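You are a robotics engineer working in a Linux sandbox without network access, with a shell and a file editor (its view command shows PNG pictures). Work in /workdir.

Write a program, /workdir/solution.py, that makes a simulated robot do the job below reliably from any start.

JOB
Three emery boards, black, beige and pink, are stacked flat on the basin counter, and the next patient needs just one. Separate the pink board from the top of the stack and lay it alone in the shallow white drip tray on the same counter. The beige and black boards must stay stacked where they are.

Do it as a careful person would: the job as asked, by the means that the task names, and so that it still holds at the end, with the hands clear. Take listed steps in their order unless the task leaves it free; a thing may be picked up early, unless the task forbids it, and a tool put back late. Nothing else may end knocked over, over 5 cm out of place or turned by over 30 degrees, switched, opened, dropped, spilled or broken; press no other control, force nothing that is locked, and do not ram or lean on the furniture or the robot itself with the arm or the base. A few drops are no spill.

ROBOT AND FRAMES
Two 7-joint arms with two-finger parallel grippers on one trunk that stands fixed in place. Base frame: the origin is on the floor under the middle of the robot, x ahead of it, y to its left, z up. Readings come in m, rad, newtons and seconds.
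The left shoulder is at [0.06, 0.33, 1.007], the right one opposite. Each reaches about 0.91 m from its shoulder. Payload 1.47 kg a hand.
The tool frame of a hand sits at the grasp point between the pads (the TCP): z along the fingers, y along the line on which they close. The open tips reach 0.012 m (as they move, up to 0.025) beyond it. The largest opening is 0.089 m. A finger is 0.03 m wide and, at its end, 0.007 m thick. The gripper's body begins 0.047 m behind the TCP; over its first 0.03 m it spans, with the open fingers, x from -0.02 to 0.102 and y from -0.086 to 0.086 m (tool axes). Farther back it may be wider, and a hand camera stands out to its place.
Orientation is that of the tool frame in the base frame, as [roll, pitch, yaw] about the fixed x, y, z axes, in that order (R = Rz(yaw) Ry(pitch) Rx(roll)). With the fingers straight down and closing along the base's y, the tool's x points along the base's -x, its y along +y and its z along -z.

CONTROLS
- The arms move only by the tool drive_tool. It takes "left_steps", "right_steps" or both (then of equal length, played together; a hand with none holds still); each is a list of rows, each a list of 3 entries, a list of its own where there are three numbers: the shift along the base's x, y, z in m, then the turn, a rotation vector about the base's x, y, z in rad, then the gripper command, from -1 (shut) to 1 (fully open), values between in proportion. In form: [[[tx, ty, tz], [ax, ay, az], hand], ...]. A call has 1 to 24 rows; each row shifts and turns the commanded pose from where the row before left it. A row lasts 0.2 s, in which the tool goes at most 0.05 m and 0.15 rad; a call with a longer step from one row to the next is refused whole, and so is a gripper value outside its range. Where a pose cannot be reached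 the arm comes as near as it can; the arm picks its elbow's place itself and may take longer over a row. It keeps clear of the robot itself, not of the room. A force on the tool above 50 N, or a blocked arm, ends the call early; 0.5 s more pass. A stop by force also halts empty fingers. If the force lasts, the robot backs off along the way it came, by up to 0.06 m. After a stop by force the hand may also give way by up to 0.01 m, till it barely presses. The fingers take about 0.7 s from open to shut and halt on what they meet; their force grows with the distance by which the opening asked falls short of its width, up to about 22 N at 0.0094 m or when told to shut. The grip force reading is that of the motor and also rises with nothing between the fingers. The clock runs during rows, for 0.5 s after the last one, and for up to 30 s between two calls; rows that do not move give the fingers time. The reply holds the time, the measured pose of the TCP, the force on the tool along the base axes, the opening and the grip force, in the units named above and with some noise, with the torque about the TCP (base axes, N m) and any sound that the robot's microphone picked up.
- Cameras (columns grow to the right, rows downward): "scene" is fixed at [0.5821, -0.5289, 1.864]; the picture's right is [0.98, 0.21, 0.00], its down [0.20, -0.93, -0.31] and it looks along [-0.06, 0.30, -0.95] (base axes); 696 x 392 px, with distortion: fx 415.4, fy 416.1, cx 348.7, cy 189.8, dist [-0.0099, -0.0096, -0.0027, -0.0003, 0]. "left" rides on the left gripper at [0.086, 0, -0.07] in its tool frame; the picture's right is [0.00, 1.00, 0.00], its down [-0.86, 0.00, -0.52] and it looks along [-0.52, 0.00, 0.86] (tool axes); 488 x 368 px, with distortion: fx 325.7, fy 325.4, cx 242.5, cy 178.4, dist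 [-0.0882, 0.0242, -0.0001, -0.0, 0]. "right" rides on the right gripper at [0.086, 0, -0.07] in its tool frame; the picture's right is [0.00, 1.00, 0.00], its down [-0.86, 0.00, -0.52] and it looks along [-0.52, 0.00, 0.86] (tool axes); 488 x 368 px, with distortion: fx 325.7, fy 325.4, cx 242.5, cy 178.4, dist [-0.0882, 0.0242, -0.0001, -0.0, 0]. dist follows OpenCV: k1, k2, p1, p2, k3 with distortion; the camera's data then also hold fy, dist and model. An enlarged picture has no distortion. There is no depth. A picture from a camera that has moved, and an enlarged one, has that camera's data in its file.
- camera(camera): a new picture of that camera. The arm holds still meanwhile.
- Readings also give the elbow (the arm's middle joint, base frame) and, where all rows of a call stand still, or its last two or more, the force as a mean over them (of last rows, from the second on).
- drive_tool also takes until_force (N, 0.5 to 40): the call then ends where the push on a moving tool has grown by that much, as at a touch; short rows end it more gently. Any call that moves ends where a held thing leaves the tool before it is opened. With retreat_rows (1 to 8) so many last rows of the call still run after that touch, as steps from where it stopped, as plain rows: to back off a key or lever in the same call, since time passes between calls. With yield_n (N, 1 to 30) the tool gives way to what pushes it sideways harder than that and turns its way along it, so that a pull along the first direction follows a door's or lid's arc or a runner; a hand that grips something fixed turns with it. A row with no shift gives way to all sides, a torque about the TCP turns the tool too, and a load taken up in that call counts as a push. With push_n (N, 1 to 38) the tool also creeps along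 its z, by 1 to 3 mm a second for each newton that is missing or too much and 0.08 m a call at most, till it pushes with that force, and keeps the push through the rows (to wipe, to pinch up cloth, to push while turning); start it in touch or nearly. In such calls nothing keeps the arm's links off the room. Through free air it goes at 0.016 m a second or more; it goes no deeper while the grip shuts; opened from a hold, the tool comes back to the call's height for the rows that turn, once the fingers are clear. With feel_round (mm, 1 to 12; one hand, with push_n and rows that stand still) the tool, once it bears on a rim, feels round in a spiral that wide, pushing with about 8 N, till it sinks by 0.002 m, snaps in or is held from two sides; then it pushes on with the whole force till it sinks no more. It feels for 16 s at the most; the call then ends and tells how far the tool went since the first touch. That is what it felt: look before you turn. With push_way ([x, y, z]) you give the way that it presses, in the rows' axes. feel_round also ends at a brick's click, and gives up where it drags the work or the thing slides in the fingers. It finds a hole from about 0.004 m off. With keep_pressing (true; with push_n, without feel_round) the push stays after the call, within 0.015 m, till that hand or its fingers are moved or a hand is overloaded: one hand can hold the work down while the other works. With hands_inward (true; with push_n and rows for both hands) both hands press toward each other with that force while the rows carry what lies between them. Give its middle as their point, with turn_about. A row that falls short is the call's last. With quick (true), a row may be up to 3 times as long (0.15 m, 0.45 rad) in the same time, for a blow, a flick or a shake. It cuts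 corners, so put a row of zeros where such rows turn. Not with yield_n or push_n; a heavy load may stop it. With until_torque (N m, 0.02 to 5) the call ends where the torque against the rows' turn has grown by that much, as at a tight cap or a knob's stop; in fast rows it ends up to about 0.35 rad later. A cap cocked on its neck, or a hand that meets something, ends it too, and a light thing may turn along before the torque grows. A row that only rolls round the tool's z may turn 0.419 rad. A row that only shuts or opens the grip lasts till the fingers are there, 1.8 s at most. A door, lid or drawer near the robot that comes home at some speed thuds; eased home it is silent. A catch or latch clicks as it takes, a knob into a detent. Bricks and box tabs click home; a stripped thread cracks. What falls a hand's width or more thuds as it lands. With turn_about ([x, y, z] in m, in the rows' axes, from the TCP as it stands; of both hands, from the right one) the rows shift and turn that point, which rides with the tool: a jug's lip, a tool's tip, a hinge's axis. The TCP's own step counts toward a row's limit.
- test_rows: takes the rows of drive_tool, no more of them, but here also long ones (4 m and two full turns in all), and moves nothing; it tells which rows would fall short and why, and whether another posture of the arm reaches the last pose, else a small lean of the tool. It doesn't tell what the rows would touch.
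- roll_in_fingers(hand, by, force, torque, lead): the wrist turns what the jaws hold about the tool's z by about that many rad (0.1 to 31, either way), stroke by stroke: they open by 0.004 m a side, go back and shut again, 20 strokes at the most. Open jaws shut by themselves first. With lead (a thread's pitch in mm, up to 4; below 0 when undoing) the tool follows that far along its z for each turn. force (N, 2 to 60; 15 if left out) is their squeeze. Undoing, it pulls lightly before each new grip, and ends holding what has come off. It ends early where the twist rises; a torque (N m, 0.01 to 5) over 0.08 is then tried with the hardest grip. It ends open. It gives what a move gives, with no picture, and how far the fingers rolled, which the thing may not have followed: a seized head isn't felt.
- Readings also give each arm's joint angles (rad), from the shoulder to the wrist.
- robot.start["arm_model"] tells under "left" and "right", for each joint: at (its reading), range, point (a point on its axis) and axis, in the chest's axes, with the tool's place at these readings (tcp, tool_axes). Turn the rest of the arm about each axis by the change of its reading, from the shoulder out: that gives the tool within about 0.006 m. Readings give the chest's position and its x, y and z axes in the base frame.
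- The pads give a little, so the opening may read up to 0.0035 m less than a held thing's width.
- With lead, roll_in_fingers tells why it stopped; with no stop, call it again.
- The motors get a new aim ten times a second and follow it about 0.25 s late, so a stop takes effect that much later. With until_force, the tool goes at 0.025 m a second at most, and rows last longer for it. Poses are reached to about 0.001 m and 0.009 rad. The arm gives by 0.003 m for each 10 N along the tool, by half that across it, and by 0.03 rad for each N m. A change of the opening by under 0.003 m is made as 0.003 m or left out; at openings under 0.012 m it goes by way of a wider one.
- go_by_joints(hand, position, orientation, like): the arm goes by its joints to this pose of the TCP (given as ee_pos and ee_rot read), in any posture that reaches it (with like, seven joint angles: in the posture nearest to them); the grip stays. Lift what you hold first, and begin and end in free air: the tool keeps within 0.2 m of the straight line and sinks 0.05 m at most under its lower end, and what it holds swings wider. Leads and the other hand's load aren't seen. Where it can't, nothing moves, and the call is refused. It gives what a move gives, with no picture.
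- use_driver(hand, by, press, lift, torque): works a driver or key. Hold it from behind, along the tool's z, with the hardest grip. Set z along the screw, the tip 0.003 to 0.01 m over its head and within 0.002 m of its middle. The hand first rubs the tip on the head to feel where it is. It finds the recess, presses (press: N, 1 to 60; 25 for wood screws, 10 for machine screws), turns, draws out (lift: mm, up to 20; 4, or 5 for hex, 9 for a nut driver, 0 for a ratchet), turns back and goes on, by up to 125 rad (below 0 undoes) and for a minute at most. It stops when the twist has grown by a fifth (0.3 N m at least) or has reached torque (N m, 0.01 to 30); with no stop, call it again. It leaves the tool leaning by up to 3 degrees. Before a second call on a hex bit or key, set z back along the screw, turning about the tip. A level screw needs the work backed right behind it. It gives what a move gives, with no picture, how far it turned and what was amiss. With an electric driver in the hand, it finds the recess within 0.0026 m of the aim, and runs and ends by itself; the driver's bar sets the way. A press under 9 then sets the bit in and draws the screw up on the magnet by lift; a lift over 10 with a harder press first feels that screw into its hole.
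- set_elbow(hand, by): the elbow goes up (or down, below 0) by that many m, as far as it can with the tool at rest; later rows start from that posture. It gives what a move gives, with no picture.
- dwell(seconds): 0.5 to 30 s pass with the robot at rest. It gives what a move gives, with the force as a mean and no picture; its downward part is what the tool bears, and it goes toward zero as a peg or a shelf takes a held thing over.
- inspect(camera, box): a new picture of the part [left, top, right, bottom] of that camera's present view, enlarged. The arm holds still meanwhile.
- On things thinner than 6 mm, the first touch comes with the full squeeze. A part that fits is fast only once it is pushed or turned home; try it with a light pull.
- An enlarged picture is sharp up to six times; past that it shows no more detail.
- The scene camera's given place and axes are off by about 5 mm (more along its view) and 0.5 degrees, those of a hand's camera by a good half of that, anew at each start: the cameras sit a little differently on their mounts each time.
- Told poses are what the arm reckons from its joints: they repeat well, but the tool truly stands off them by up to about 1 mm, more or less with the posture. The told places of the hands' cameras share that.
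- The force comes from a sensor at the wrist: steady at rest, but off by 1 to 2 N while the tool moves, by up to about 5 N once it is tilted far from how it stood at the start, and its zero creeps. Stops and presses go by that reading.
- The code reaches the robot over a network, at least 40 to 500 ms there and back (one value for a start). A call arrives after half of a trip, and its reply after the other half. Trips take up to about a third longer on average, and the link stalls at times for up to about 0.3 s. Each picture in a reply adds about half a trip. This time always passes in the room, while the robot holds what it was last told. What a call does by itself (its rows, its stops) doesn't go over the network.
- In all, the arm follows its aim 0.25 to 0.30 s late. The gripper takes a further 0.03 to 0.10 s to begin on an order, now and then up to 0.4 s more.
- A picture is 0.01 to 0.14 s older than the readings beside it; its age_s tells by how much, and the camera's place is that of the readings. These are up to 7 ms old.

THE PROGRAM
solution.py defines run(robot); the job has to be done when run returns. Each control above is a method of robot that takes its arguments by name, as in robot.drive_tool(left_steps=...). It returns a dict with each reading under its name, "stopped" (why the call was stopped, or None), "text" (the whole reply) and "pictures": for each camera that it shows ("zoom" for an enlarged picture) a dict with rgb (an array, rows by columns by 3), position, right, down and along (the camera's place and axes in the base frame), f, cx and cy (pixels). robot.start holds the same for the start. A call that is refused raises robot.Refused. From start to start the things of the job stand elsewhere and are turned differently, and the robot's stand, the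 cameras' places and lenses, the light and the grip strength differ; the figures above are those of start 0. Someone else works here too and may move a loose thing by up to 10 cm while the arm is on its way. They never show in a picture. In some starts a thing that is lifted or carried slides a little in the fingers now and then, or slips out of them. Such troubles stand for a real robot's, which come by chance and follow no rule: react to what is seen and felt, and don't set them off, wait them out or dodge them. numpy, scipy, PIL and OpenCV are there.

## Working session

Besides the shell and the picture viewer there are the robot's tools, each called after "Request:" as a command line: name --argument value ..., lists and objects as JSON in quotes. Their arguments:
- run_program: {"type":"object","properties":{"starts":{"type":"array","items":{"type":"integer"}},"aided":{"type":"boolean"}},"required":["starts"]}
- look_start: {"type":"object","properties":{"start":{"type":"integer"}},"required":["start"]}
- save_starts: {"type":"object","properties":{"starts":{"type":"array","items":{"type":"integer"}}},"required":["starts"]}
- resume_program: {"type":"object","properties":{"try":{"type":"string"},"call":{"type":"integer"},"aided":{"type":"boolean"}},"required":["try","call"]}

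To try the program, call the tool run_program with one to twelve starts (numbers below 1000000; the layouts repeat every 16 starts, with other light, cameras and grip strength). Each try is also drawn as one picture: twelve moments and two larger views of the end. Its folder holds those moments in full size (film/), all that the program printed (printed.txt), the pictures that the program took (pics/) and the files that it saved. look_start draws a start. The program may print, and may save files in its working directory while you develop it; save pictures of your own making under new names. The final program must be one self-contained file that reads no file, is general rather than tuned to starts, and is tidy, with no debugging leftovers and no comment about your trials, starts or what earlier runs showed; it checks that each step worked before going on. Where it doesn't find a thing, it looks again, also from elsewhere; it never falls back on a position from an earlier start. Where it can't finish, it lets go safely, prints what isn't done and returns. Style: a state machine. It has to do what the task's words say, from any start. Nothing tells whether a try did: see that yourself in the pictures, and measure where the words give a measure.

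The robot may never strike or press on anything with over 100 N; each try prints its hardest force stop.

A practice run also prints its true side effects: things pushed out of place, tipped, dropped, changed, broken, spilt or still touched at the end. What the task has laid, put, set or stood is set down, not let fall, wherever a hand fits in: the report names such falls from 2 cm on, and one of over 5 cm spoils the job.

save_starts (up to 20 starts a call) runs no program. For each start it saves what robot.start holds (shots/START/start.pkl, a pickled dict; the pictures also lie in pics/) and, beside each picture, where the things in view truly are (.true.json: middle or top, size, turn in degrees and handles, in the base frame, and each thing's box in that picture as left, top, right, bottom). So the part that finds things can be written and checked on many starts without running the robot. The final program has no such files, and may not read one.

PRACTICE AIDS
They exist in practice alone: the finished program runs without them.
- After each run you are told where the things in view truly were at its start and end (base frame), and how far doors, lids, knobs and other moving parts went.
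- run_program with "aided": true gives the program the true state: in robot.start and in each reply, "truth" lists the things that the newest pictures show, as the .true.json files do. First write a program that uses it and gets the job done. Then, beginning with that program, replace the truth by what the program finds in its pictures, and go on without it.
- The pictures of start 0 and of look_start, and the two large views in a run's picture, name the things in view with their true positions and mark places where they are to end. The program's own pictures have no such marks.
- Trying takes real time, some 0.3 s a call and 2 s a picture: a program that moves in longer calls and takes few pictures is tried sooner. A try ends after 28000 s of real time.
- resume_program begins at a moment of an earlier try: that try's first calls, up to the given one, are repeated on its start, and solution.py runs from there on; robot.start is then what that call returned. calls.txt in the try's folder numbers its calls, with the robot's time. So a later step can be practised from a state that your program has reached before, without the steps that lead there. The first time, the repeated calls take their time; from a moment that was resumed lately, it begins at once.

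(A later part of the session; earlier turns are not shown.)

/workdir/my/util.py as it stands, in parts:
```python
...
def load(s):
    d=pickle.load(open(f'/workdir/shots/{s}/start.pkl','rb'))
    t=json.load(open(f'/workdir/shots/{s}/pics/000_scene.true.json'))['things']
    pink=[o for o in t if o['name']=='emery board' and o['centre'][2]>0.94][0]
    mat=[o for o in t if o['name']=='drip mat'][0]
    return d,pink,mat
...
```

View /workdir/start0/pics/000_scene.png

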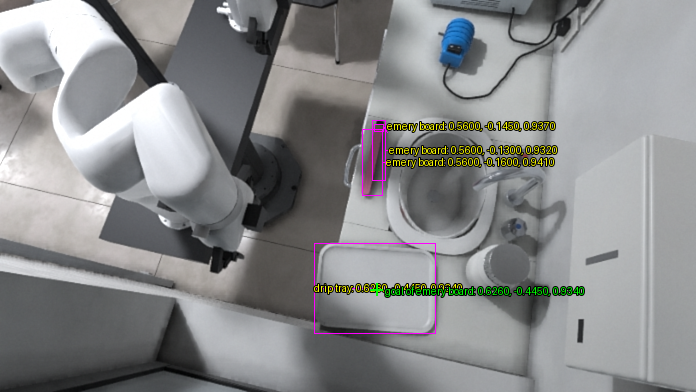

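```bash
cd /workdir && cut -c1-260 runs/008_start15/printed.txt | head -90; ls runs/008_start15 runs/008_start13/pics
```

```text
1 survey PIC scene [('emer', [0.66, -0.11, 0.941], -90.0, 0)]
      find_board F([ 0.6593 -0.1088  0.924 ] y-90.4 p0.9)
2 approach 3.6 [0.6594, -0.1632, 1.1036] [-179.9   -0.1  -90.4] F [-0.3, 0.1, 0.1] o 0.0888 0.2 el -0.2389 j7 1.653 
3 approach PIC right [('emer', [0.66, -0.11, 0.941], -90.0, 0), ('emer', [0.66, -0.095, 0.937], -90.0, 0), ('emer', [0.66, -0.08, 0.932], -90.0, 0), ('drip', [0.728, -0.415, 0.934], 176.0, 0)]
      find_board F([ 0.6577 -0.1074  0.9392] y-89.9 p0.0)
4 approach 5.0 [0.6577, -0.1381, 1.0391] [179.9   0.1 -89.9] F [0.1, -0.1, 0.0] o 0.0888 0.1 el -0.2002 j7 1.613 
5 approach PIC right [('emer', [0.66, -0.11, 0.941], -90.0, 0), ('emer', [0.66, -0.095, 0.937], -90.0, 0), ('emer', [0.66, -0.08, 0.932], -90.0, 0), ('drip', [0.728, -0.415, 0.934], 176.0, 0)]
      find_board F([ 0.6577 -0.1078  0.9413] y-89.9 p-0.2)
6 line_up 6.8 [0.6576, -0.1372, 1.0392] [179.9   0.1 -89.8] F [0.2, 0.1, 0.2] o 0.0319 0.1 el -0.2002 j7 1.613 
7 line_up 8.2 [0.6577, -0.1183, 0.9866] [-180.    -0.2  -89.9] F [0.2, -0.4, 0.1] o 0.0319 0.0 el -0.18 j7 1.609 
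8 line_up PIC right [('emer', [0.66, -0.11, 0.941], -90.0, 0), ('emer', [0.66, -0.095, 0.937], -90.0, 0), ('emer', [0.66, -0.08, 0.932], -90.0, 0), ('drip', [0.728, -0.415, 0.934], 176.0, 0)]
      jaw_offset 0.0015999999999999834
      track_board F([ 0.6592 -0.1078  0.9405] y-89.9 p0.3)
      cover 0.02638709858304649
9 feel_height 9.9 [0.6577, -0.1175, 0.9861] [-179.9   -0.4  -89.9] F [-0.2, 0.1, 0.0] o 0.012 0.1 el -0.179 j7 1.611 
10 feel_height 11.2 [0.6592, -0.1075, 0.9772] [-179.9    0.3  -89.8] F [0.1, -0.1, 0.1] o 0.012 0.0 el -0.176 j7 1.618 
11 feel_height 14.2 [0.6594, -0.108, 0.9678] [-179.9    0.3  -89.8] F [-0.2, 0.1, 1.5] o 0.012 0.2 el -0.1741 j7 1.609 stopped in row 12 (right hand): the force on the tool changed by as much as was asked; the commanded
12 feel_height 15.4 [0.6591, -0.1083, 0.9731] [-179.9    0.3  -89.8] F [-0.4, 0.1, 0.0] o 0.012 0.1 el -0.175 j7 1.613 
13 pinch 16.9 [0.6591, -0.1083, 0.9731] [179.8   0.7 -89.8] F [-0.2, 0.3, 0.1] o 0.0319 0.0 el -0.176 j7 1.609 
14 pinch PIC right [('emer', [0.66, -0.11, 0.941], -90.0, 0), ('emer', [0.66, -0.095, 0.937], -90.0, 0), ('emer', [0.66, -0.08, 0.932], -90.0, 0), ('drip', [0.728, -0.415, 0.934], 176.0, 0)]
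      track_board F([ 0.6592 -0.1079  0.941 ] y-89.9 p0.0)
15 pinch 18.0 [0.6592, -0.1074, 0.9728] [-179.7   -0.3  -90.1] F [-0.2, 0.4, 0.5] o 0.0319 0.1 el -0.1732 j7 1.62 
16 pinch 19.9 [0.6593, -0.108, 0.963] [-180.     0.1  -90.1] F [-0.1, 0.1, 0.0] o 0.0319 0.0 el -0.1721 j7 1.611 
17 pinch 20.7 [0.6597, -0.1081, 0.9642] [-180.     0.1  -89.6] F [0.0, 0.0, 0.1] o 0.0319 0.0 el -0.1721 j7 1.602 
18 pinch 22.7 [0.6597, -0.108, 0.9642] [-180.     0.1  -89.6] F [0.0, 0.1, 0.1] o 0.0199 16.8 el -0.1721 j7 1.602 
19 lift 24.1 [0.6591, -0.1084, 0.972] [-180.     0.1  -89.6] F [0.0, 0.1, -0.3] o 0.0199 16.6 el -0.1738 j7 1.606 
20 lift PIC right [('emer', [0.66, -0.11, 0.949], -90.0, 0), ('emer', [0.66, -0.095, 0.937], -90.0, 0), ('emer', [0.66, -0.08, 0.932], -90.0, 0), ('drip', [0.728, -0.415, 0.934], 176.0, 0)]
      track_board F([ 0.6585 -0.1079  0.948 ] y-89.5 p0.3)
21 draw_off PIC scene [('emer', [0.66, -0.11, 0.949], -90.0, 0), ('emer', [0.66, -0.095, 0.937], -90.0, 0), ('emer', [0.66, -0.08, 0.932], -90.0, 0), ('drip', [0.728, -0.415, 0.934], 176.0, 0)]
tray F([ 0.7232 -0.4119  0.9376] y176.0 p0.0) 1.022781057919458
22 draw_off 32.3 [0.6596, -0.3716, 0.9714] [179.6   0.  -89.6] F [-0.1, 0.1, 0.1] o 0.0199 15.5 el -0.2421 j7 1.154 
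23 draw_off PIC right [('emer', [0.66, -0.374, 0.947], -90.0, 0), ('drip', [0.728, -0.415, 0.934], 176.0, 0), ('emer', [0.66, -0.095, 0.937], -90.0, 0), ('emer', [0.66, -0.08, 0.932], -90.0, 0)]
      track_board F([ 0.6587 -0.3716  0.9467] y-89.6 p-0.1)
24 carry 36.9 [0.7219, -0.4121, 0.9724] [-179.6    0.  -175. ] F [0.2, 0.2, 0.0] o 0.0199 15.1 el -0.2899 j7 2.618 
25 carry PIC right [('emer', [0.72, -0.412, 0.948], -175.0, 0), ('drip', [0.728, -0.415, 0.934], 176.0, 0), ('emer', [0.66, -0.095, 0.937], -90.0, 0), ('emer', [0.66, -0.08, 0.932], -90.0, 0)]
      track_board F([ 0.722  -0.4112  0.9472] y-175.0 p-0.1)
26 carry PIC scene [('emer', [0.72, -0.412, 0.948], -175.0, 0), ('drip', [0.728, -0.415, 0.934], 176.0, 0), ('emer', [0.66, -0.095, 0.937], -90.0, 0), ('emer', [0.66, -0.08, 0.932], -90.0, 0)]
27 carry PIC right [('emer', [0.72, -0.412, 0.948], -175.0, 0), ('drip', [0.728, -0.415, 0.934], 176.0, 0), ('emer', [0.66, -0.095, 0.937], -90.0, 0), ('emer', [0.66, -0.08, 0.932], -90.0, 0)]
over tray F([ 0.7232 -0.4119  0.9376] y176.0 p0.0) 0.7173077140813924
28 lay 41.4 [0.722, -0.4117, 0.9604] [-179.6    0.1 -174.9] F [-0.1, 0.2, 0.4] o 0.0199 15.0 el -0.2831 j7 2.602 stopped in row 14 (right hand): the force on the tool changed by as much as was asked; the commanded
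29 lay 42.9 [0.722, -0.4117, 0.9604] [-179.6    0.1 -174.9] F [-0.1, 0.1, 0.1] o 0.0324 0.0 el -0.2831 j7 2.602 
30 lay 44.5 [0.7206, -0.4121, 1.0309] [-179.6    0.2 -174.9] F [0.3, -0.1, 0.1] o 0.0324 0.0 el -0.356 j7 2.756 
lay: the hand fell short of its aim
31 recover 45.8 [0.7206, -0.4117, 1.031] [-179.6    0.2 -174.9] F [0.1, 0.0, 0.2] o 0.0324 0.0 el -0.356 j7 2.756 
32 recover 47.0 [0.7206, -0.4117, 1.031] [-179.6    0.2 -174.9] F [0.1, 0.1, 0.1] o 0.0324 0.1 el -0.356 j7 2.756 
33 recover 47.9 [0.7185, -0.4118, 1.039] [-179.9    0.6 -174.9] F [0.0, 0.1, 0.0] o 0.0324 0.0 el -0.3531 j7 2.749 
recover: the hand fell short of its aim
34 recover 49.1 [0.7186, -0.4115, 1.0394] [-179.8    0.6 -174.9] F [0.1, 0.1, 0.1] o 0.0324 0.1 el -0.3531 j7 2.749 
35 recover 50.4 [0.7186, -0.4115, 1.0394] [-179.8    0.6 -174.9] F [0.1, 0.1, -0.1] o 0.0324 0.1 el -0.3531 j7 2.749 
36 recover 51.2 [0.7162, -0.4113, 1.0477] [-179.4    0.9 -174.9] F [0.0, 0.2, 0.3] o 0.0324 0.0 el -0.3539 j7 2.754 
recover: the hand fell short of its aim
37 recover 52.5 [0.7161, -0.4112, 1.0477] [-179.4    0.9 -174.9] F [-0.2, 0.1, 0.1] o 0.0324 0.1 el -0.3539 j7 2.754 
38 recover 53.7 [0.7161, -0.4112, 1.0478] [-179.4    0.9 -174.9] F [0.0, 0.1, 0.0] o 0.0324 0.2 el -0.3539 j7 2.754 
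39 recover 54.7 [0.7146, -0.4109, 1.0559] [-179.5    1.4 -174.9] F [0.0, 0.1, -0.2] o 0.0324 0.0 el -0.3528 j7 2.751 
recover: the hand fell short of its aim
40 recover 55.9 [0.7146, -0.411, 1.0559] [-179.5    1.4 -174.9] F [0.0, 0.0, -0.3] o 0.0324 0.0 el -0.3528 j7 2.751 
41 recover 57.2 [0.7146, -0.4109, 1.0559] [-179.5    1.4 -174.9] F [-0.1, -0.1, -0.1] o 0.0324 0.0 el -0.3528 j7 2.751 
42 recover 58.0 [0.7125, -0.4102, 1.0635] [-179.1    1.7 -175. ] F [-0.1, 0.4, -0.2] o 0.0324 0.1 el -0.3522 j7 2.754 
recover: the hand fell short of its aim
43 recover 59.3 [0.7125, -0.4104, 1.064] [-179.2    1.8 -175. ] F [0.0, 0.3, -0.3] o 0.0324 0.0 el -0.3522 j7 2.754 
44 recover 60.5 [0.7125, -0.4104, 1.064] [-179.2    1.8 -175. ] F [0.0, 0.2, -0.2] o 0.0324 0.2 el -0.3522 j7 2.754 
45 recover 61.6 [0.7104, -0.4105, 1.0713] [-179.1    2.1 -175. ] F [0.0, -0.1, -0.4] o 0.0324 0.0 el -0.3539 j7 2.763 
recover: the hand fell short of its aim
46 recover 63.0 [0.7104, -0.4104, 1.0714] [-179.1    2.1 -175. ] F [-0.2, 0.1, -0.1] o 0.0324 0.1 el -0.3541 j7 2.763 
47 recover 64.2 [0.7104, -0.4104, 1.0715] [-179.1    2.1 -175. ] F [0.0, 0.2, -0.1] o 0.0324 0.2 el -0.3541 j7 2.763 
48 recover 65.1 [0.7092, -0.4102, 1.075] [-179.     2.3 -175.1] F [-0.2, -0.2, -0.2] o 0.0324 0.0 el -0.3519 j7 2.761 
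recover: the hand fell short of its aim
49 recover 66.3 [0.7094, -0.4097, 1.0756] [-179.     2.3 -175. ] F [-0.2, 0.2, 0.1] o 0.0324 0.1 el -0.3519 j7 2.761 
50 recover 67.6 [0.7094, -0.4097, 1.0756] [-179.     2.3 -175. ] F [-0.1, 0.2, 0.0] o 0.0324 0.0 el -0.3519 j7 2.761 
51 recover 68.4 [0.7078, -0.41, 1.0797] [-179.     2.5 -175. ] F [-0.1, -0.1, 0.3] o 0.0324 0.0 el -0.3529 j7 2.763 
recover: the hand fell short of its aim
52 recover 69.7 [0.7078, -0.4102, 1.0795] [-179.     2.5 -175. ] F [0.2, 0.1, 0.2] o 0.0324 0.0 el -0.3529 j7 2.763 
53 recover 70.9 [0.7078, -0.4102, 1.0795] [-179.     2.5 -175. ] F [0.2, 0.2, 0.0] o 0.0324 0.0 el -0.3529 j7 2.763 
54 recover 71.8 [0.7071, -0.4099, 1.0843] [-178.9    2.8 -175.1] F [-0.2, 0.4, 0.2] o 0.0324 0.0 el -0.3531 j7 2.766 
recover: the hand fell short of its aim
55 recover 73.1 [0.7071, -0.4096, 1.0837] [-178.9    2.7 -175. ] F [-0.3, 0.1, -0.2] o 0.0324 0.0 el -0.3539 j7 2.768 
56 recover 74.3 [0.7071, -0.4096, 1.0837] [-178.9    2.7 -175. ] F [-0.2, -0.1, -0.2] o 0.0324 0.1 el -0.3539 j7 2.768 
57 recover 75.4 [0.7058, -0.4093, 1.0875] [-178.9    2.9 -175. ] F [0.0, 0.3, 0.1] o 0.0324 0.1 el -0.353 j7 2.77 
recover: the hand fell short of its aim
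58 recover 76.6 [0.7058, -0.4096, 1.0871] [-178.9    2.9 -175. ] F [0.0, 0.3, -0.1] o 0.0324 0.1 el -0.3539 j7 2.77 
59 recover 77.9 [0.7058, -0.4096, 1.0871] [-178.9    2.9 -175. ] F [-0.1, 0.2, -0.2] o 0.0324 0.0 el -0.3539 j7 2.77 
60 recover 78.8 [0.7033, -0.4091, 1.094] [-179.2    3.2 -175.1] F [-0.1, 0.2, -0.3] o 0.0324 0.0 el -0.3549 j7 2.773 
recover: the hand fell short of its aim
61 recover 80.0 [0.7034, -0.4091, 1.0942] [-179.2    3.3 -175.1] F [-0.1, 0.1, -0.1] o 0.0324 0.0 el -0.3549 j7 2.773 
62 recover 81.3 [0.7034, -0.4091, 1.0942] [-179.2    3.3 -175.1] F [-0.2, 0.2, -0.3] o 0.0324 0.0 el -0.3549 j7 2.773 
63 recover 82.1 [0.7028, -0.4094, 1.0985] [-178.7    3.5 -175. ] F [0.1, 0.5, 0.1] o 0.0324 0.1 el -0.3543 j7 2.772 
recover: the hand fell short of its aim
64 give_up 83.3 [0.7028, -0.4094, 1.0983] [-178.7    3.5 -175. ] F [-0.1, 0.5, 0.0] o 0.0324 0.1 el -0.3543 j7 2.772 
65 give_up 84.6 [0.7028, -0.4094, 1.0983] [-178.7    3.5 -175. ] F [0.0, 0.5, 0.0] o 0.0324 0.0 el -0.3543 j7 2.772 
66 give_up 85.6 [0.7011, -0.4093, 1.1024] [-178.7    3.7 -175. ] F [0.1, 0.2, -0.1] o 0.0324 0.0 el -0.3551 j7 2.775 
runs/008_start13/pics:
000_left.json
000_left.png
000_right.json
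000_right.png
000_scene.json
000_scene.png
001_scene.json
001_scene.png
003_right.json
003_right.png
006_right.json
006_right.png
010_right.json
010_right.png
017_right.json
017_right.png
023_right.json
023_right.png
031_scene.json
031_scene.png
034_right.json
034_right.png
036_right.json
036_right.png
040_right.json
040_right.png
047_right.json
047_right.png
053_right.json
053_right.png
061_scene.json
061_scene.png
064_right.json
064_right.png
066_right.json
066_right.png
070_right.json
070_right.png
078_right.json
078_right.png
086_right.json
086_right.png
094_scene.json
094_scene.png
096_right.json
096_right.png
099_right.json
099_right.png
102_right.json
102_right.png
109_right.json
109_right.png
115_right.json
115_right.png
122_scene.json
122_scene.png
124_right.json
124_right.png
126_right.json
126_right.png
130_right.json
130_right.png
137_right.json
137_right.png
145_right.json
145_right.png
152_scene.json
152_scene.png
154_right.json
154_right.png
156_right.json
156_right.png
160_right.json
160_right.png
166_right.json
166_right.png
172_right.json
172_right.png
179_scene.json
179_scene.png
181_right.json
181_right.png
183_right.json
183_right.png
186_right.json
186_right.png
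193_right.json
193_right.png
201_right.json
201_right.png
207_scene.json
207_scene.png
209_right.json
209_right.png
211_right.json
211_right.png
214_right.json
214_right.png
221_right.json
221_right.png
226_right.json
226_right.png
233_scene.json
233_scene.png
235_right.json
235_right.png
237_right.json
237_right.png
240_right.json
240_right.png
247_right.json
247_right.png
254_right.json
254_right.png
261_scene.json
261_scene.png
263_right.json
263_right.png
265_right.json
265_right.png
268_right.json
268_right.png
275_right.json
275_right.png
281_right.json
281_right.png
288_scene.json
288_scene.png
290_right.json
290_right.png
292_right.json
292_right.png
295_right.json
295_right.png
301_right.json
301_right.png
307_right.json
307_right.png
313_scene.json
313_scene.png
315_right.json
315_right.png
317_right.json
317_right.png
320_right.json
320_right.png
326_right.json
326_right.png
332_right.json
332_right.png
333_scene.json
333_scene.png

runs/008_start15:
calls.txt
film
film.png
log.pkl
pics
printed.txt
solution.py
```

```bash
cd /workdir/my && python3 -c "
from util import *
for s in range(56):
    d,p,m=load(s)
    t=np.array(m['top']);c=np.array(p['centre'])
    print(s,c,t,m['yaw'],'rad %.3f %.3f'%(np.hypot(c[0]-.06,c[1]+.33),np.hypot(t[0]-.06,t[1]+.33)),np.round(d['right_ee_pos'],2),np.round(d['left_ee_pos'],2),np.round(d['right_joint angles'],1), d['chest position'])
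"; cut -c1-260 ../runs/008_start13/printed.txt | sed -n 25,60p
```

```text
0 [ 0.56  -0.16   0.941] [ 0.626 -0.445  0.934] 8.0 rad 0.528 0.578 [ 0.38 -0.42  1.18] [ 0.32 -0.03  1.19] [-1.2 -0.6  0.6  1.8  0.3  1.8  2.5] [0.0001, -0.0001, 1.0069]
1 [ 0.66  -0.11   0.941] [ 0.752 -0.387  0.934] -1.0 rad 0.639 0.694 [ 0.43 -0.33  1.15] [0.32 0.04 1.17] [-1.1 -0.5  0.7  1.8  0.3  1.7  2.8] [-0.0001, 0.0002, 1.0069]
2 [ 0.61  -0.16   0.941] [ 0.723 -0.429  0.934] -1.0 rad 0.576 0.670 [ 0.29 -0.26  1.23] [0.46 0.03 1.14] [ 0.8 -0.7 -0.2  1.8 -0.2  2.  -2.6] [-0.0, 0.0001, 1.0069]
3 [ 0.61  -0.11   0.941] [ 0.676 -0.37   0.934] -5.0 rad 0.592 0.617 [ 0.34 -0.31  1.22] [ 0.39 -0.    1.14] [-1.2 -0.8  0.6  1.7  0.4  2.   2.6] [0.0001, 0.0001, 1.0071]
4 [ 0.61  -0.16   0.941] [ 0.697 -0.455  0.934] 4.0 rad 0.576 0.649 [ 0.38 -0.45  1.15] [0.32 0.   1.21] [-1.2 -0.5  0.6  1.9  0.3  1.7  2.5] [0.0, -0.0, 1.007]
5 [ 0.66  -0.11   0.941] [ 0.731 -0.379  0.934] -3.0 rad 0.639 0.673 [ 0.32 -0.33  1.15] [0.39 0.02 1.18] [-1.1 -0.9  0.5  2.1  0.4  1.9  2.5] [0.0001, -0.0001, 1.007]
6 [ 0.56  -0.11   0.941] [ 0.654 -0.372  0.934] -11.0 rad 0.546 0.595 [ 0.37 -0.32  1.2 ] [0.39 0.   1.13] [-1.  -0.6  0.6  1.8  0.4  1.9  2.7] [-0.0, -0.0, 1.007]
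7 [ 0.66  -0.16   0.941] [ 0.75  -0.424  0.934] 169.0 rad 0.624 0.696 [ 0.39 -0.4   1.17] [0.39 0.03 1.19] [-1.2 -0.6  0.6  1.8  0.3  1.8  2.5] [-0.0001, 0.0002, 1.007]
8 [ 0.56  -0.16   0.941] [ 0.646 -0.441  0.934] -16.0 rad 0.528 0.596 [ 0.34 -0.38  1.18] [0.34 0.41 1.14] [-1.1 -0.7  0.5  1.9  0.3  1.9  2.6] [0.0001, 0.0001, 1.007]
9 [ 0.56  -0.11   0.941] [ 0.653 -0.383  0.934] -6.0 rad 0.546 0.595 [ 0.41 -0.38  1.14] [0.33 0.43 1.14] [-1.1 -0.5  0.7  1.9  0.3  1.7  2.7] [-0.0, -0.0002, 1.0068]
10 [ 0.61  -0.16   0.941] [ 0.666 -0.418  0.934] 2.0 rad 0.576 0.612 [ 0.33 -0.39  1.13] [0.39 0.02 1.18] [-1.  -0.8  0.5  2.1  0.3  1.7  2.5] [-0.0001, 0.0001, 1.0071]
11 [ 0.61  -0.16   0.941] [ 0.697 -0.445  0.934] 2.0 rad 0.576 0.647 [ 0.35 -0.35  1.22] [0.34 0.42 1.18] [-1.2 -0.7  0.6  1.7  0.4  2.   2.6] [-0.0001, 0.0001, 1.007]
12 [ 0.61  -0.16   0.941] [ 0.666 -0.422  0.934] -2.0 rad 0.576 0.613 [ 0.31 -0.41  1.21] [ 0.39 -0.02  1.15] [-1.1 -0.7  0.4  1.8  0.3  1.9  2.5] [0.0001, -0.0002, 1.0069]
13 [ 0.61  -0.11   0.941] [ 0.686 -0.41   0.934] 174.0 rad 0.592 0.631 [ 0.43 -0.47  1.17] [0.33 0.44 1.16] [-1.5 -0.4  0.9  1.7  0.3  1.7  2.5] [-0.0002, -0.0001, 1.0071]
14 [ 0.61  -0.11   0.941] [ 0.698 -0.403  0.934] -3.0 rad 0.592 0.642 [ 0.32 -0.33  1.15] [0.46 0.02 1.13] [-1.1 -0.9  0.5  2.1  0.4  1.9  2.6] [-0.0002, -0.0, 1.0069]
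15 [ 0.66  -0.11   0.941] [ 0.728 -0.415  0.934] 176.0 rad 0.639 0.673 [ 0.34 -0.31  1.19] [0.33 0.44 1.21] [-1.1 -0.8  0.6  1.9  0.4  1.9  2.6] [-0.0, -0.0001, 1.007]
16 [ 0.56  -0.16   0.941] [ 0.626 -0.445  0.934] 8.0 rad 0.528 0.578 [ 0.38 -0.52  1.13] [ 0.32 -0.    1.23] [-1.1 -0.4  0.5  1.9  0.2  1.6  2.4] [0.0, 0.0001, 1.0071]
17 [ 0.66  -0.11   0.941] [ 0.752 -0.387  0.934] -1.0 rad 0.639 0.694 [ 0.34 -0.31  1.23] [0.39 0.03 1.19] [-1.2 -0.8  0.6  1.7  0.5  2.1  2.6] [-0.0002, -0.0002, 1.0071]
18 [ 0.61  -0.16   0.941] [ 0.723 -0.429  0.934] -1.0 rad 0.576 0.670 [ 0.29 -0.27  1.23] [0.39 0.   1.17] [ 0.8 -0.7 -0.2  1.8 -0.2  2.  -2.6] [-0.0002, 0.0002, 1.0071]
19 [ 0.61  -0.11   0.941] [ 0.676 -0.37   0.934] -5.0 rad 0.592 0.617 [ 0.36 -0.37  1.16] [0.33 0.44 1.22] [-1.1 -0.7  0.6  1.9  0.3  1.8  2.6] [0.0, -0.0001, 1.007]
20 [ 0.61  -0.16   0.941] [ 0.697 -0.455  0.934] 4.0 rad 0.576 0.649 [ 0.41 -0.51  1.15] [ 0.39 -0.02  1.13] [-1.3 -0.3  0.6  1.8  0.2  1.6  2.5] [-0.0, -0.0, 1.0069]
21 [ 0.66  -0.11   0.941] [ 0.731 -0.379  0.934] -3.0 rad 0.639 0.673 [ 0.35 -0.37  1.15] [0.39 0.06 1.18] [-1.1 -0.7  0.5  2.   0.3  1.8  2.6] [0.0001, 0.0002, 1.007]
22 [ 0.56  -0.11   0.941] [ 0.654 -0.372  0.934] -11.0 rad 0.546 0.595 [ 0.34 -0.38  1.2 ] [0.39 0.04 1.2 ] [-1.1 -0.7  0.5  1.8  0.3  1.9  2.5] [0.0001, 0.0001, 1.0069]
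23 [ 0.66  -0.16   0.941] [ 0.75  -0.424  0.934] 169.0 rad 0.624 0.696 [ 0.41 -0.49  1.14] [ 0.39 -0.    1.17] [-1.3 -0.4  0.7  1.8  0.2  1.6  2.5] [0.0001, -0.0, 1.0072]
24 [ 0.56  -0.16   0.941] [ 0.646 -0.441  0.934] -16.0 rad 0.528 0.596 [ 0.42 -0.49  1.16] [ 0.39 -0.01  1.13] [-1.3 -0.4  0.7  1.7  0.2  1.7  2.5] [-0.0, -0.0001, 1.0071]
25 [ 0.56  -0.11   0.941] [ 0.653 -0.383  0.934] -6.0 rad 0.546 0.595 [ 0.39 -0.42  1.17] [0.33 0.43 1.2 ] [-1.3 -0.6  0.6  1.8  0.3  1.8  2.5] [-0.0, 0.0, 1.0071]
26 [ 0.61  -0.16   0.941] [ 0.666 -0.418  0.934] 2.0 rad 0.576 0.612 [ 0.33 -0.38  1.13] [ 0.39 -0.01  1.17] [-1.  -0.8  0.5  2.1  0.3  1.7  2.5] [-0.0001, 0.0, 1.007]
27 [ 0.61  -0.16   0.941] [ 0.697 -0.445  0.934] 2.0 rad 0.576 0.647 [ 0.41 -0.38  1.13] [0.39 0.01 1.18] [-1.1 -0.6  0.7  2.   0.3  1.7  2.7] [0.0001, 0.0002, 1.007]
28 [ 0.61  -0.16   0.941] [ 0.666 -0.422  0.934] -2.0 rad 0.576 0.613 [ 0.4  -0.42  1.22] [0.44 0.46 1.1 ] [-1.3 -0.5  0.7  1.6  0.3  1.9  2.6] [-0.0001, -0.0001, 1.007]
29 [ 0.61  -0.11   0.941] [ 0.686 -0.41   0.934] 174.0 rad 0.592 0.631 [ 0.37 -0.33  1.14] [0.32 0.02 1.14] [-1.1 -0.8  0.6  2.   0.4  1.8  2.6] [-0.0, 0.0, 1.0071]
30 [ 0.61  -0.11   0.941] [ 0.698 -0.403  0.934] -3.0 rad 0.592 0.642 [ 0.34 -0.31  1.16] [ 0.39 -0.    1.16] [-1.  -0.8  0.6  2.   0.4  1.9  2.7] [0.0001, -0.0, 1.0071]
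31 [ 0.66  -0.11   0.941] [ 0.728 -0.415  0.934] 176.0 rad 0.639 0.673 [ 0.43 -0.39  1.13] [0.39 0.01 1.17] [-1.1 -0.5  0.7  1.9  0.3  1.6  2.7] [-0.0, 0.0, 1.0071]
32 [ 0.56  -0.16   0.941] [ 0.626 -0.445  0.934] 8.0 rad 0.528 0.578 [ 0.38 -0.38  1.23] [0.34 0.41 1.18] [-1.2 -0.5  0.6  1.6  0.3  2.   2.6] [-0.0001, -0.0002, 1.007]
33 [ 0.66  -0.11   0.941] [ 0.752 -0.387  0.934] -1.0 rad 0.639 0.694 [ 0.36 -0.29  1.21] [0.43 0.49 1.2 ] [-1.2 -0.7  0.7  1.7  0.5  2.   2.7] [-0.0002, 0.0, 1.0069]
34 [ 0.61  -0.16   0.941] [ 0.723 -0.429  0.934] -1.0 rad 0.576 0.670 [ 0.4  -0.48  1.2 ] [0.34 0.43 1.19] [-1.4 -0.4  0.7  1.6  0.3  1.8  2.5] [-0.0, -0.0001, 1.0069]
35 [ 0.61  -0.11   0.941] [ 0.676 -0.37   0.934] -5.0 rad 0.592 0.617 [ 0.32 -0.33  1.21] [ 0.32 -0.02  1.21] [-1.1 -0.8  0.5  1.8  0.4  2.   2.6] [-0.0001, -0.0, 1.007]
36 [ 0.61  -0.16   0.941] [ 0.697 -0.455  0.934] 4.0 rad 0.576 0.649 [ 0.42 -0.49  1.13] [0.34 0.42 1.22] [-1.3 -0.4  0.7  1.9  0.2  1.6  2.5] [0.0001, 0.0, 1.0071]
37 [ 0.66  -0.11   0.941] [ 0.731 -0.379  0.934] -3.0 rad 0.639 0.673 [ 0.34 -0.31  1.18] [0.39 0.04 1.1 ] [-1.1 -0.8  0.6  1.9  0.4  1.9  2.6] [0.0001, -0.0001, 1.007]
38 [ 0.56  -0.11   0.941] [ 0.654 -0.372  0.934] -11.0 rad 0.546 0.595 [ 0.33 -0.4   1.22] [ 0.32 -0.    1.21] [-1.2 -0.6  0.5  1.7  0.3  2.   2.5] [-0.0003, 0.0001, 1.007]
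39 [ 0.66  -0.16   0.941] [ 0.75  -0.424  0.934] 169.0 rad 0.624 0.696 [ 0.3  -0.25  1.2 ] [0.32 0.03 1.15] [ 0.7 -0.7 -0.2  1.9 -0.1  1.9 -2.6] [0.0, 0.0, 1.0071]
40 [ 0.56  -0.16   0.941] [ 0.646 -0.441  0.934] -16.0 rad 0.528 0.596 [ 0.32 -0.45  1.15] [0.44 0.44 1.1 ] [-1.1 -0.7  0.4  2.   0.2  1.7  2.4] [0.0002, -0.0001, 1.0069]
41 [ 0.56  -0.11   0.941] [ 0.653 -0.383  0.934] -6.0 rad 0.546 0.595 [ 0.42 -0.49  1.17] [ 0.32 -0.    1.19] [-1.4 -0.3  0.7  1.7  0.2  1.7  2.5] [-0.0, -0.0001, 1.0069]
42 [ 0.61  -0.16   0.941] [ 0.666 -0.418  0.934] 2.0 rad 0.576 0.612 [ 0.34 -0.36  1.14] [ 0.39 -0.    1.14] [-1.  -0.8  0.5  2.1  0.3  1.8  2.6] [-0.0001, -0.0, 1.007]
43 [ 0.61  -0.16   0.941] [ 0.697 -0.445  0.934] 2.0 rad 0.576 0.647 [ 0.36 -0.4   1.17] [ 0.39 -0.    1.15] [-1.1 -0.6  0.5  1.9  0.3  1.8  2.5] [-0.0001, -0.0001, 1.0069]
44 [ 0.61  -0.16   0.941] [ 0.666 -0.422  0.934] -2.0 rad 0.576 0.613 [ 0.39 -0.39  1.21] [ 0.39 -0.01  1.15] [-1.3 -0.5  0.7  1.7  0.3  1.9  2.6] [0.0, -0.0002, 1.0071]
45 [ 0.61  -0.11   0.941] [ 0.686 -0.41   0.934] 174.0 rad 0.592 0.631 [ 0.45 -0.47  1.13] [0.32 0.01 1.23] [-1.2 -0.3  0.7  1.8  0.2  1.6  2.6] [-0.0, 0.0001, 1.0071]
46 [ 0.61  -0.11   0.941] [ 0.698 -0.403  0.934] -2.0 rad 0.592 0.642 [ 0.38 -0.4   1.23] [0.43 0.48 1.18] [-1.2 -0.5  0.6  1.6  0.3  1.9  2.6] [0.0001, 0.0002, 1.007]
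47 [ 0.66  -0.11   0.941] [ 0.728 -0.415  0.934] 176.0 rad 0.639 0.673 [ 0.36 -0.29  1.21] [0.32 0.03 1.14] [-1.2 -0.8  0.6  1.7  0.5  2.   2.7] [0.0, 0.0001, 1.0069]
48 [ 0.56  -0.16   0.941] [ 0.626 -0.445  0.934] 8.0 rad 0.528 0.578 [ 0.32 -0.38  1.21] [ 0.32 -0.03  1.21] [-1.2 -0.7  0.5  1.8  0.3  2.   2.5] [-0.0, 0.0001, 1.0069]
49 [ 0.66  -0.11   0.941] [ 0.752 -0.387  0.934] -1.0 rad 0.639 0.694 [ 0.36 -0.29  1.23] [0.43 0.49 1.21] [-1.2 -0.7  0.6  1.7  0.5  2.   2.7] [-0.0001, -0.0001, 1.0071]
50 [ 0.61  -0.16   0.941] [ 0.723 -0.429  0.934] -1.0 rad 0.576 0.670 [ 0.39 -0.46  1.2 ] [ 0.39 -0.01  1.15] [-1.4 -0.4  0.7  1.7  0.3  1.8  2.5] [-0.0, -0.0001, 1.0069]
51 [ 0.61  -0.11   0.941] [ 0.676 -0.37   0.934] -5.0 rad 0.592 0.617 [ 0.35 -0.35  1.17] [0.32 0.04 1.15] [-1.  -0.7  0.5  1.9  0.4  1.8  2.6] [-0.0, 0.0, 1.007]
52 [ 0.61  -0.16   0.941] [ 0.697 -0.455  0.934] 4.0 rad 0.576 0.649 [ 0.36 -0.43  1.21] [0.44 0.45 1.14] [-1.2 -0.5  0.6  1.7  0.3  1.9  2.5] [-0.0001, -0.0, 1.0069]
53 [ 0.66  -0.11   0.941] [ 0.731 -0.379  0.934] -3.0 rad 0.639 0.673 [ 0.37 -0.36  1.16] [0.43 0.49 1.21] [-1.1 -0.7  0.6  1.9  0.3  1.8  2.6] [0.0001, -0.0001, 1.007]
54 [ 0.56  -0.11   0.941] [ 0.654 -0.372  0.934] -11.0 rad 0.546 0.595 [ 0.36 -0.43  1.17] [ 0.39 -0.    1.12] [-1.1 -0.6  0.5  1.9  0.3  1.8  2.5] [0.0002, -0.0, 1.0071]
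55 [ 0.66  -0.16   0.941] [ 0.75  -0.424  0.934] 169.0 rad 0.624 0.696 [ 0.34 -0.31  1.14] [ 0.39 -0.01  1.15] [-1.1 -0.9  0.6  2.1  0.5  1.8  2.6] [-0.0, 0.0, 1.0068]
18 lift 29.3 [0.6107, -0.1128, 0.9723] [-179.7   -0.2  -90. ] F [0.0, -0.1, 0.1] o 0.02 18.1 el -0.175 j7 1.625 
19 lift PIC right [('emer', [0.611, -0.11, 0.948], -90.0, 0), ('emer', [0.61, -0.095, 0.937], -90.0, 0), ('emer', [0.61, -0.08, 0.932], -90.0, 0), ('drip', [0.686, -0.41, 0.934], 174.0, 0)]
      track_board None
lift: the pink board is not where it should be
20 recover 31.3 [0.6107, -0.1128, 0.9722] [-179.7   -0.2  -90. ] F [-0.1, 0.0, -0.1] o 0.02 17.8 el -0.175 j7 1.625 
21 recover 33.9 [0.6108, -0.1126, 0.9653] [-179.7   -0.2  -90. ] F [0.2, 0.0, 1.4] o 0.02 17.7 el -0.1731 j7 1.62 stopped in row 9 (right hand): the force on the tool changed by as much as was asked; the commanded 
22 recover 35.6 [0.6107, -0.1127, 0.9651] [-179.7   -0.2  -90. ] F [0.0, 0.0, 0.1] o 0.0324 0.1 el -0.1731 j7 1.62 
23 recover 38.0 [0.6106, -0.1122, 1.1047] [-179.7   -0.2  -89.9] F [-0.2, 0.0, 0.1] o 0.032 0.1 el -0.199 j7 1.686 
24 recover 41.5 [0.4307, -0.4677, 1.1742] [179.9   0.1 179.7] F [-0.1, 0.0, 0.0] o 0.032 0.1 el -0.2491 j7 2.515 
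25 survey PIC scene [('emer', [0.611, -0.11, 0.941], -90.0, 0), ('drip', [0.686, -0.41, 0.934], 174.0, 0)]
      find_board F([ 0.6102 -0.1148  0.9386] y-90.6 p1.0)
tray F([ 0.6822 -0.4168  0.9384] y174.0 p0.0) 0.9516821770973847
      room_in_tray -0.3003700902615333
26 approach 48.3 [0.6094, -0.1692, 1.1175] [-179.9   -0.4  -90.4] F [0.2, -0.1, 0.0] o 0.0888 0.2 el -0.3532 j7 2.168 
27 approach PIC right [('emer', [0.611, -0.11, 0.941], -90.0, 0), ('emer', [0.61, -0.095, 0.937], -90.0, 0), ('emer', [0.61, -0.08, 0.932], -90.0, 0), ('drip', [0.686, -0.41, 0.934], 174.0, 0)]
      find_board F([ 0.6123 -0.1137  0.9444] y-89.9 p0.4)
28 approach 50.3 [0.6123, -0.1429, 1.0446] [179.9   0.  -90. ] F [0.0, 0.0, 0.2] o 0.0888 0.1 el -0.3679 j7 2.243 
29 approach PIC right [('emer', [0.611, -0.11, 0.941], -90.0, 0), ('emer', [0.61, -0.095, 0.937], -90.0, 0), ('emer', [0.61, -0.08, 0.932], -90.0, 0), ('drip', [0.686, -0.41, 0.934], 174.0, 0)]
      find_board F([ 0.6118 -0.114   0.9468] y-90.0 p-0.3)
30 line_up 52.6 [0.6125, -0.1431, 1.045] [180.   0. -90.] F [0.0, 0.0, 0.1] o 0.032 0.1 el -0.369 j7 2.241 
31 line_up 54.2 [0.6115, -0.1236, 0.9921] [179.9   0.  -90. ] F [0.0, -0.1, 0.2] o 0.032 0.0 el -0.3728 j7 2.306 
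32 line_up PIC right [('emer', [0.611, -0.11, 0.941], -90.0, 0), ('emer', [0.61, -0.095, 0.937], -90.0, 0), ('emer', [0.61, -0.08, 0.932], -90.0, 0), ('drip', [0.686, -0.41, 0.934], 174.0, 0)]
      jaw_offset -0.0018000000000000108
      track_board F([ 0.6113 -0.1139  0.9458] y-90.0 p-0.2)
      cover 0.025683495359506064
33 feel_height 56.6 [0.6116, -0.1236, 0.9911] [180.   0. -90.] F [-0.1, 0.0, 0.2] o 0.012 0.0 el -0.3728 j7 2.306 
34 feel_height 58.1 [0.6117, -0.1139, 0.983] [179.9   0.  -90. ] F [-0.2, -0.2, -0.1] o 0.012 0.0 el -0.3689 j7 2.321 
35 feel_height 62.0 [0.6114, -0.114, 0.9684] [179.9   0.1 -90. ] F [-0.3, 0.1, 1.3] o 0.012 0.3 el -0.3712 j7 2.328 stopped in row 16 (right hand): the force on the tool changed by as much as was asked; the commanded
36 feel_height 63.5 [0.6112, -0.1141, 0.9745] [180.   0. -90.] F [-0.2, 0.1, 0.1] o 0.012 0.0 el -0.37 j7 2.323 
37 pinch 65.4 [0.6114, -0.1141, 0.9745] [179.6  -0.2 -90. ] F [0.0, 0.0, 0.1] o 0.032 0.0 el -0.3681 j7 2.321 
38 pinch PIC right [('emer', [0.611, -0.11, 0.941], -90.0, 0), ('emer', [0.611, -0.095, 0.937], -90.0, 0), ('emer', [0.61, -0.08, 0.932], -90.0, 0), ('drip', [0.686, -0.41, 0.934], 174.0, 0)]
      track_board F([ 0.6112 -0.1138  0.9462] y-90.0 p-0.4)
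39 pinch 66.9 [0.6112, -0.1142, 0.9725] [-179.7   -0.4  -90. ] F [-0.2, -0.1, 0.1] o 0.032 0.0 el -0.369 j7 2.328 
40 pinch 69.0 [0.6109, -0.1136, 0.9642] [-179.8   -0.4  -90. ] F [0.0, 0.0, 0.0] o 0.032 0.0 el -0.37 j7 2.332 
41 pinch 70.8 [0.6112, -0.1135, 0.9644] [-179.8   -0.4  -90. ] F [-0.1, -0.1, 0.1] o 0.02 18.2 el -0.37 j7 2.332 
42 lift 72.7 [0.6108, -0.1129, 0.9726] [-179.8   -0.4  -90. ] F [0.1, 0.1, 0.0] o 0.02 18.5 el -0.3677 j7 2.327 
```

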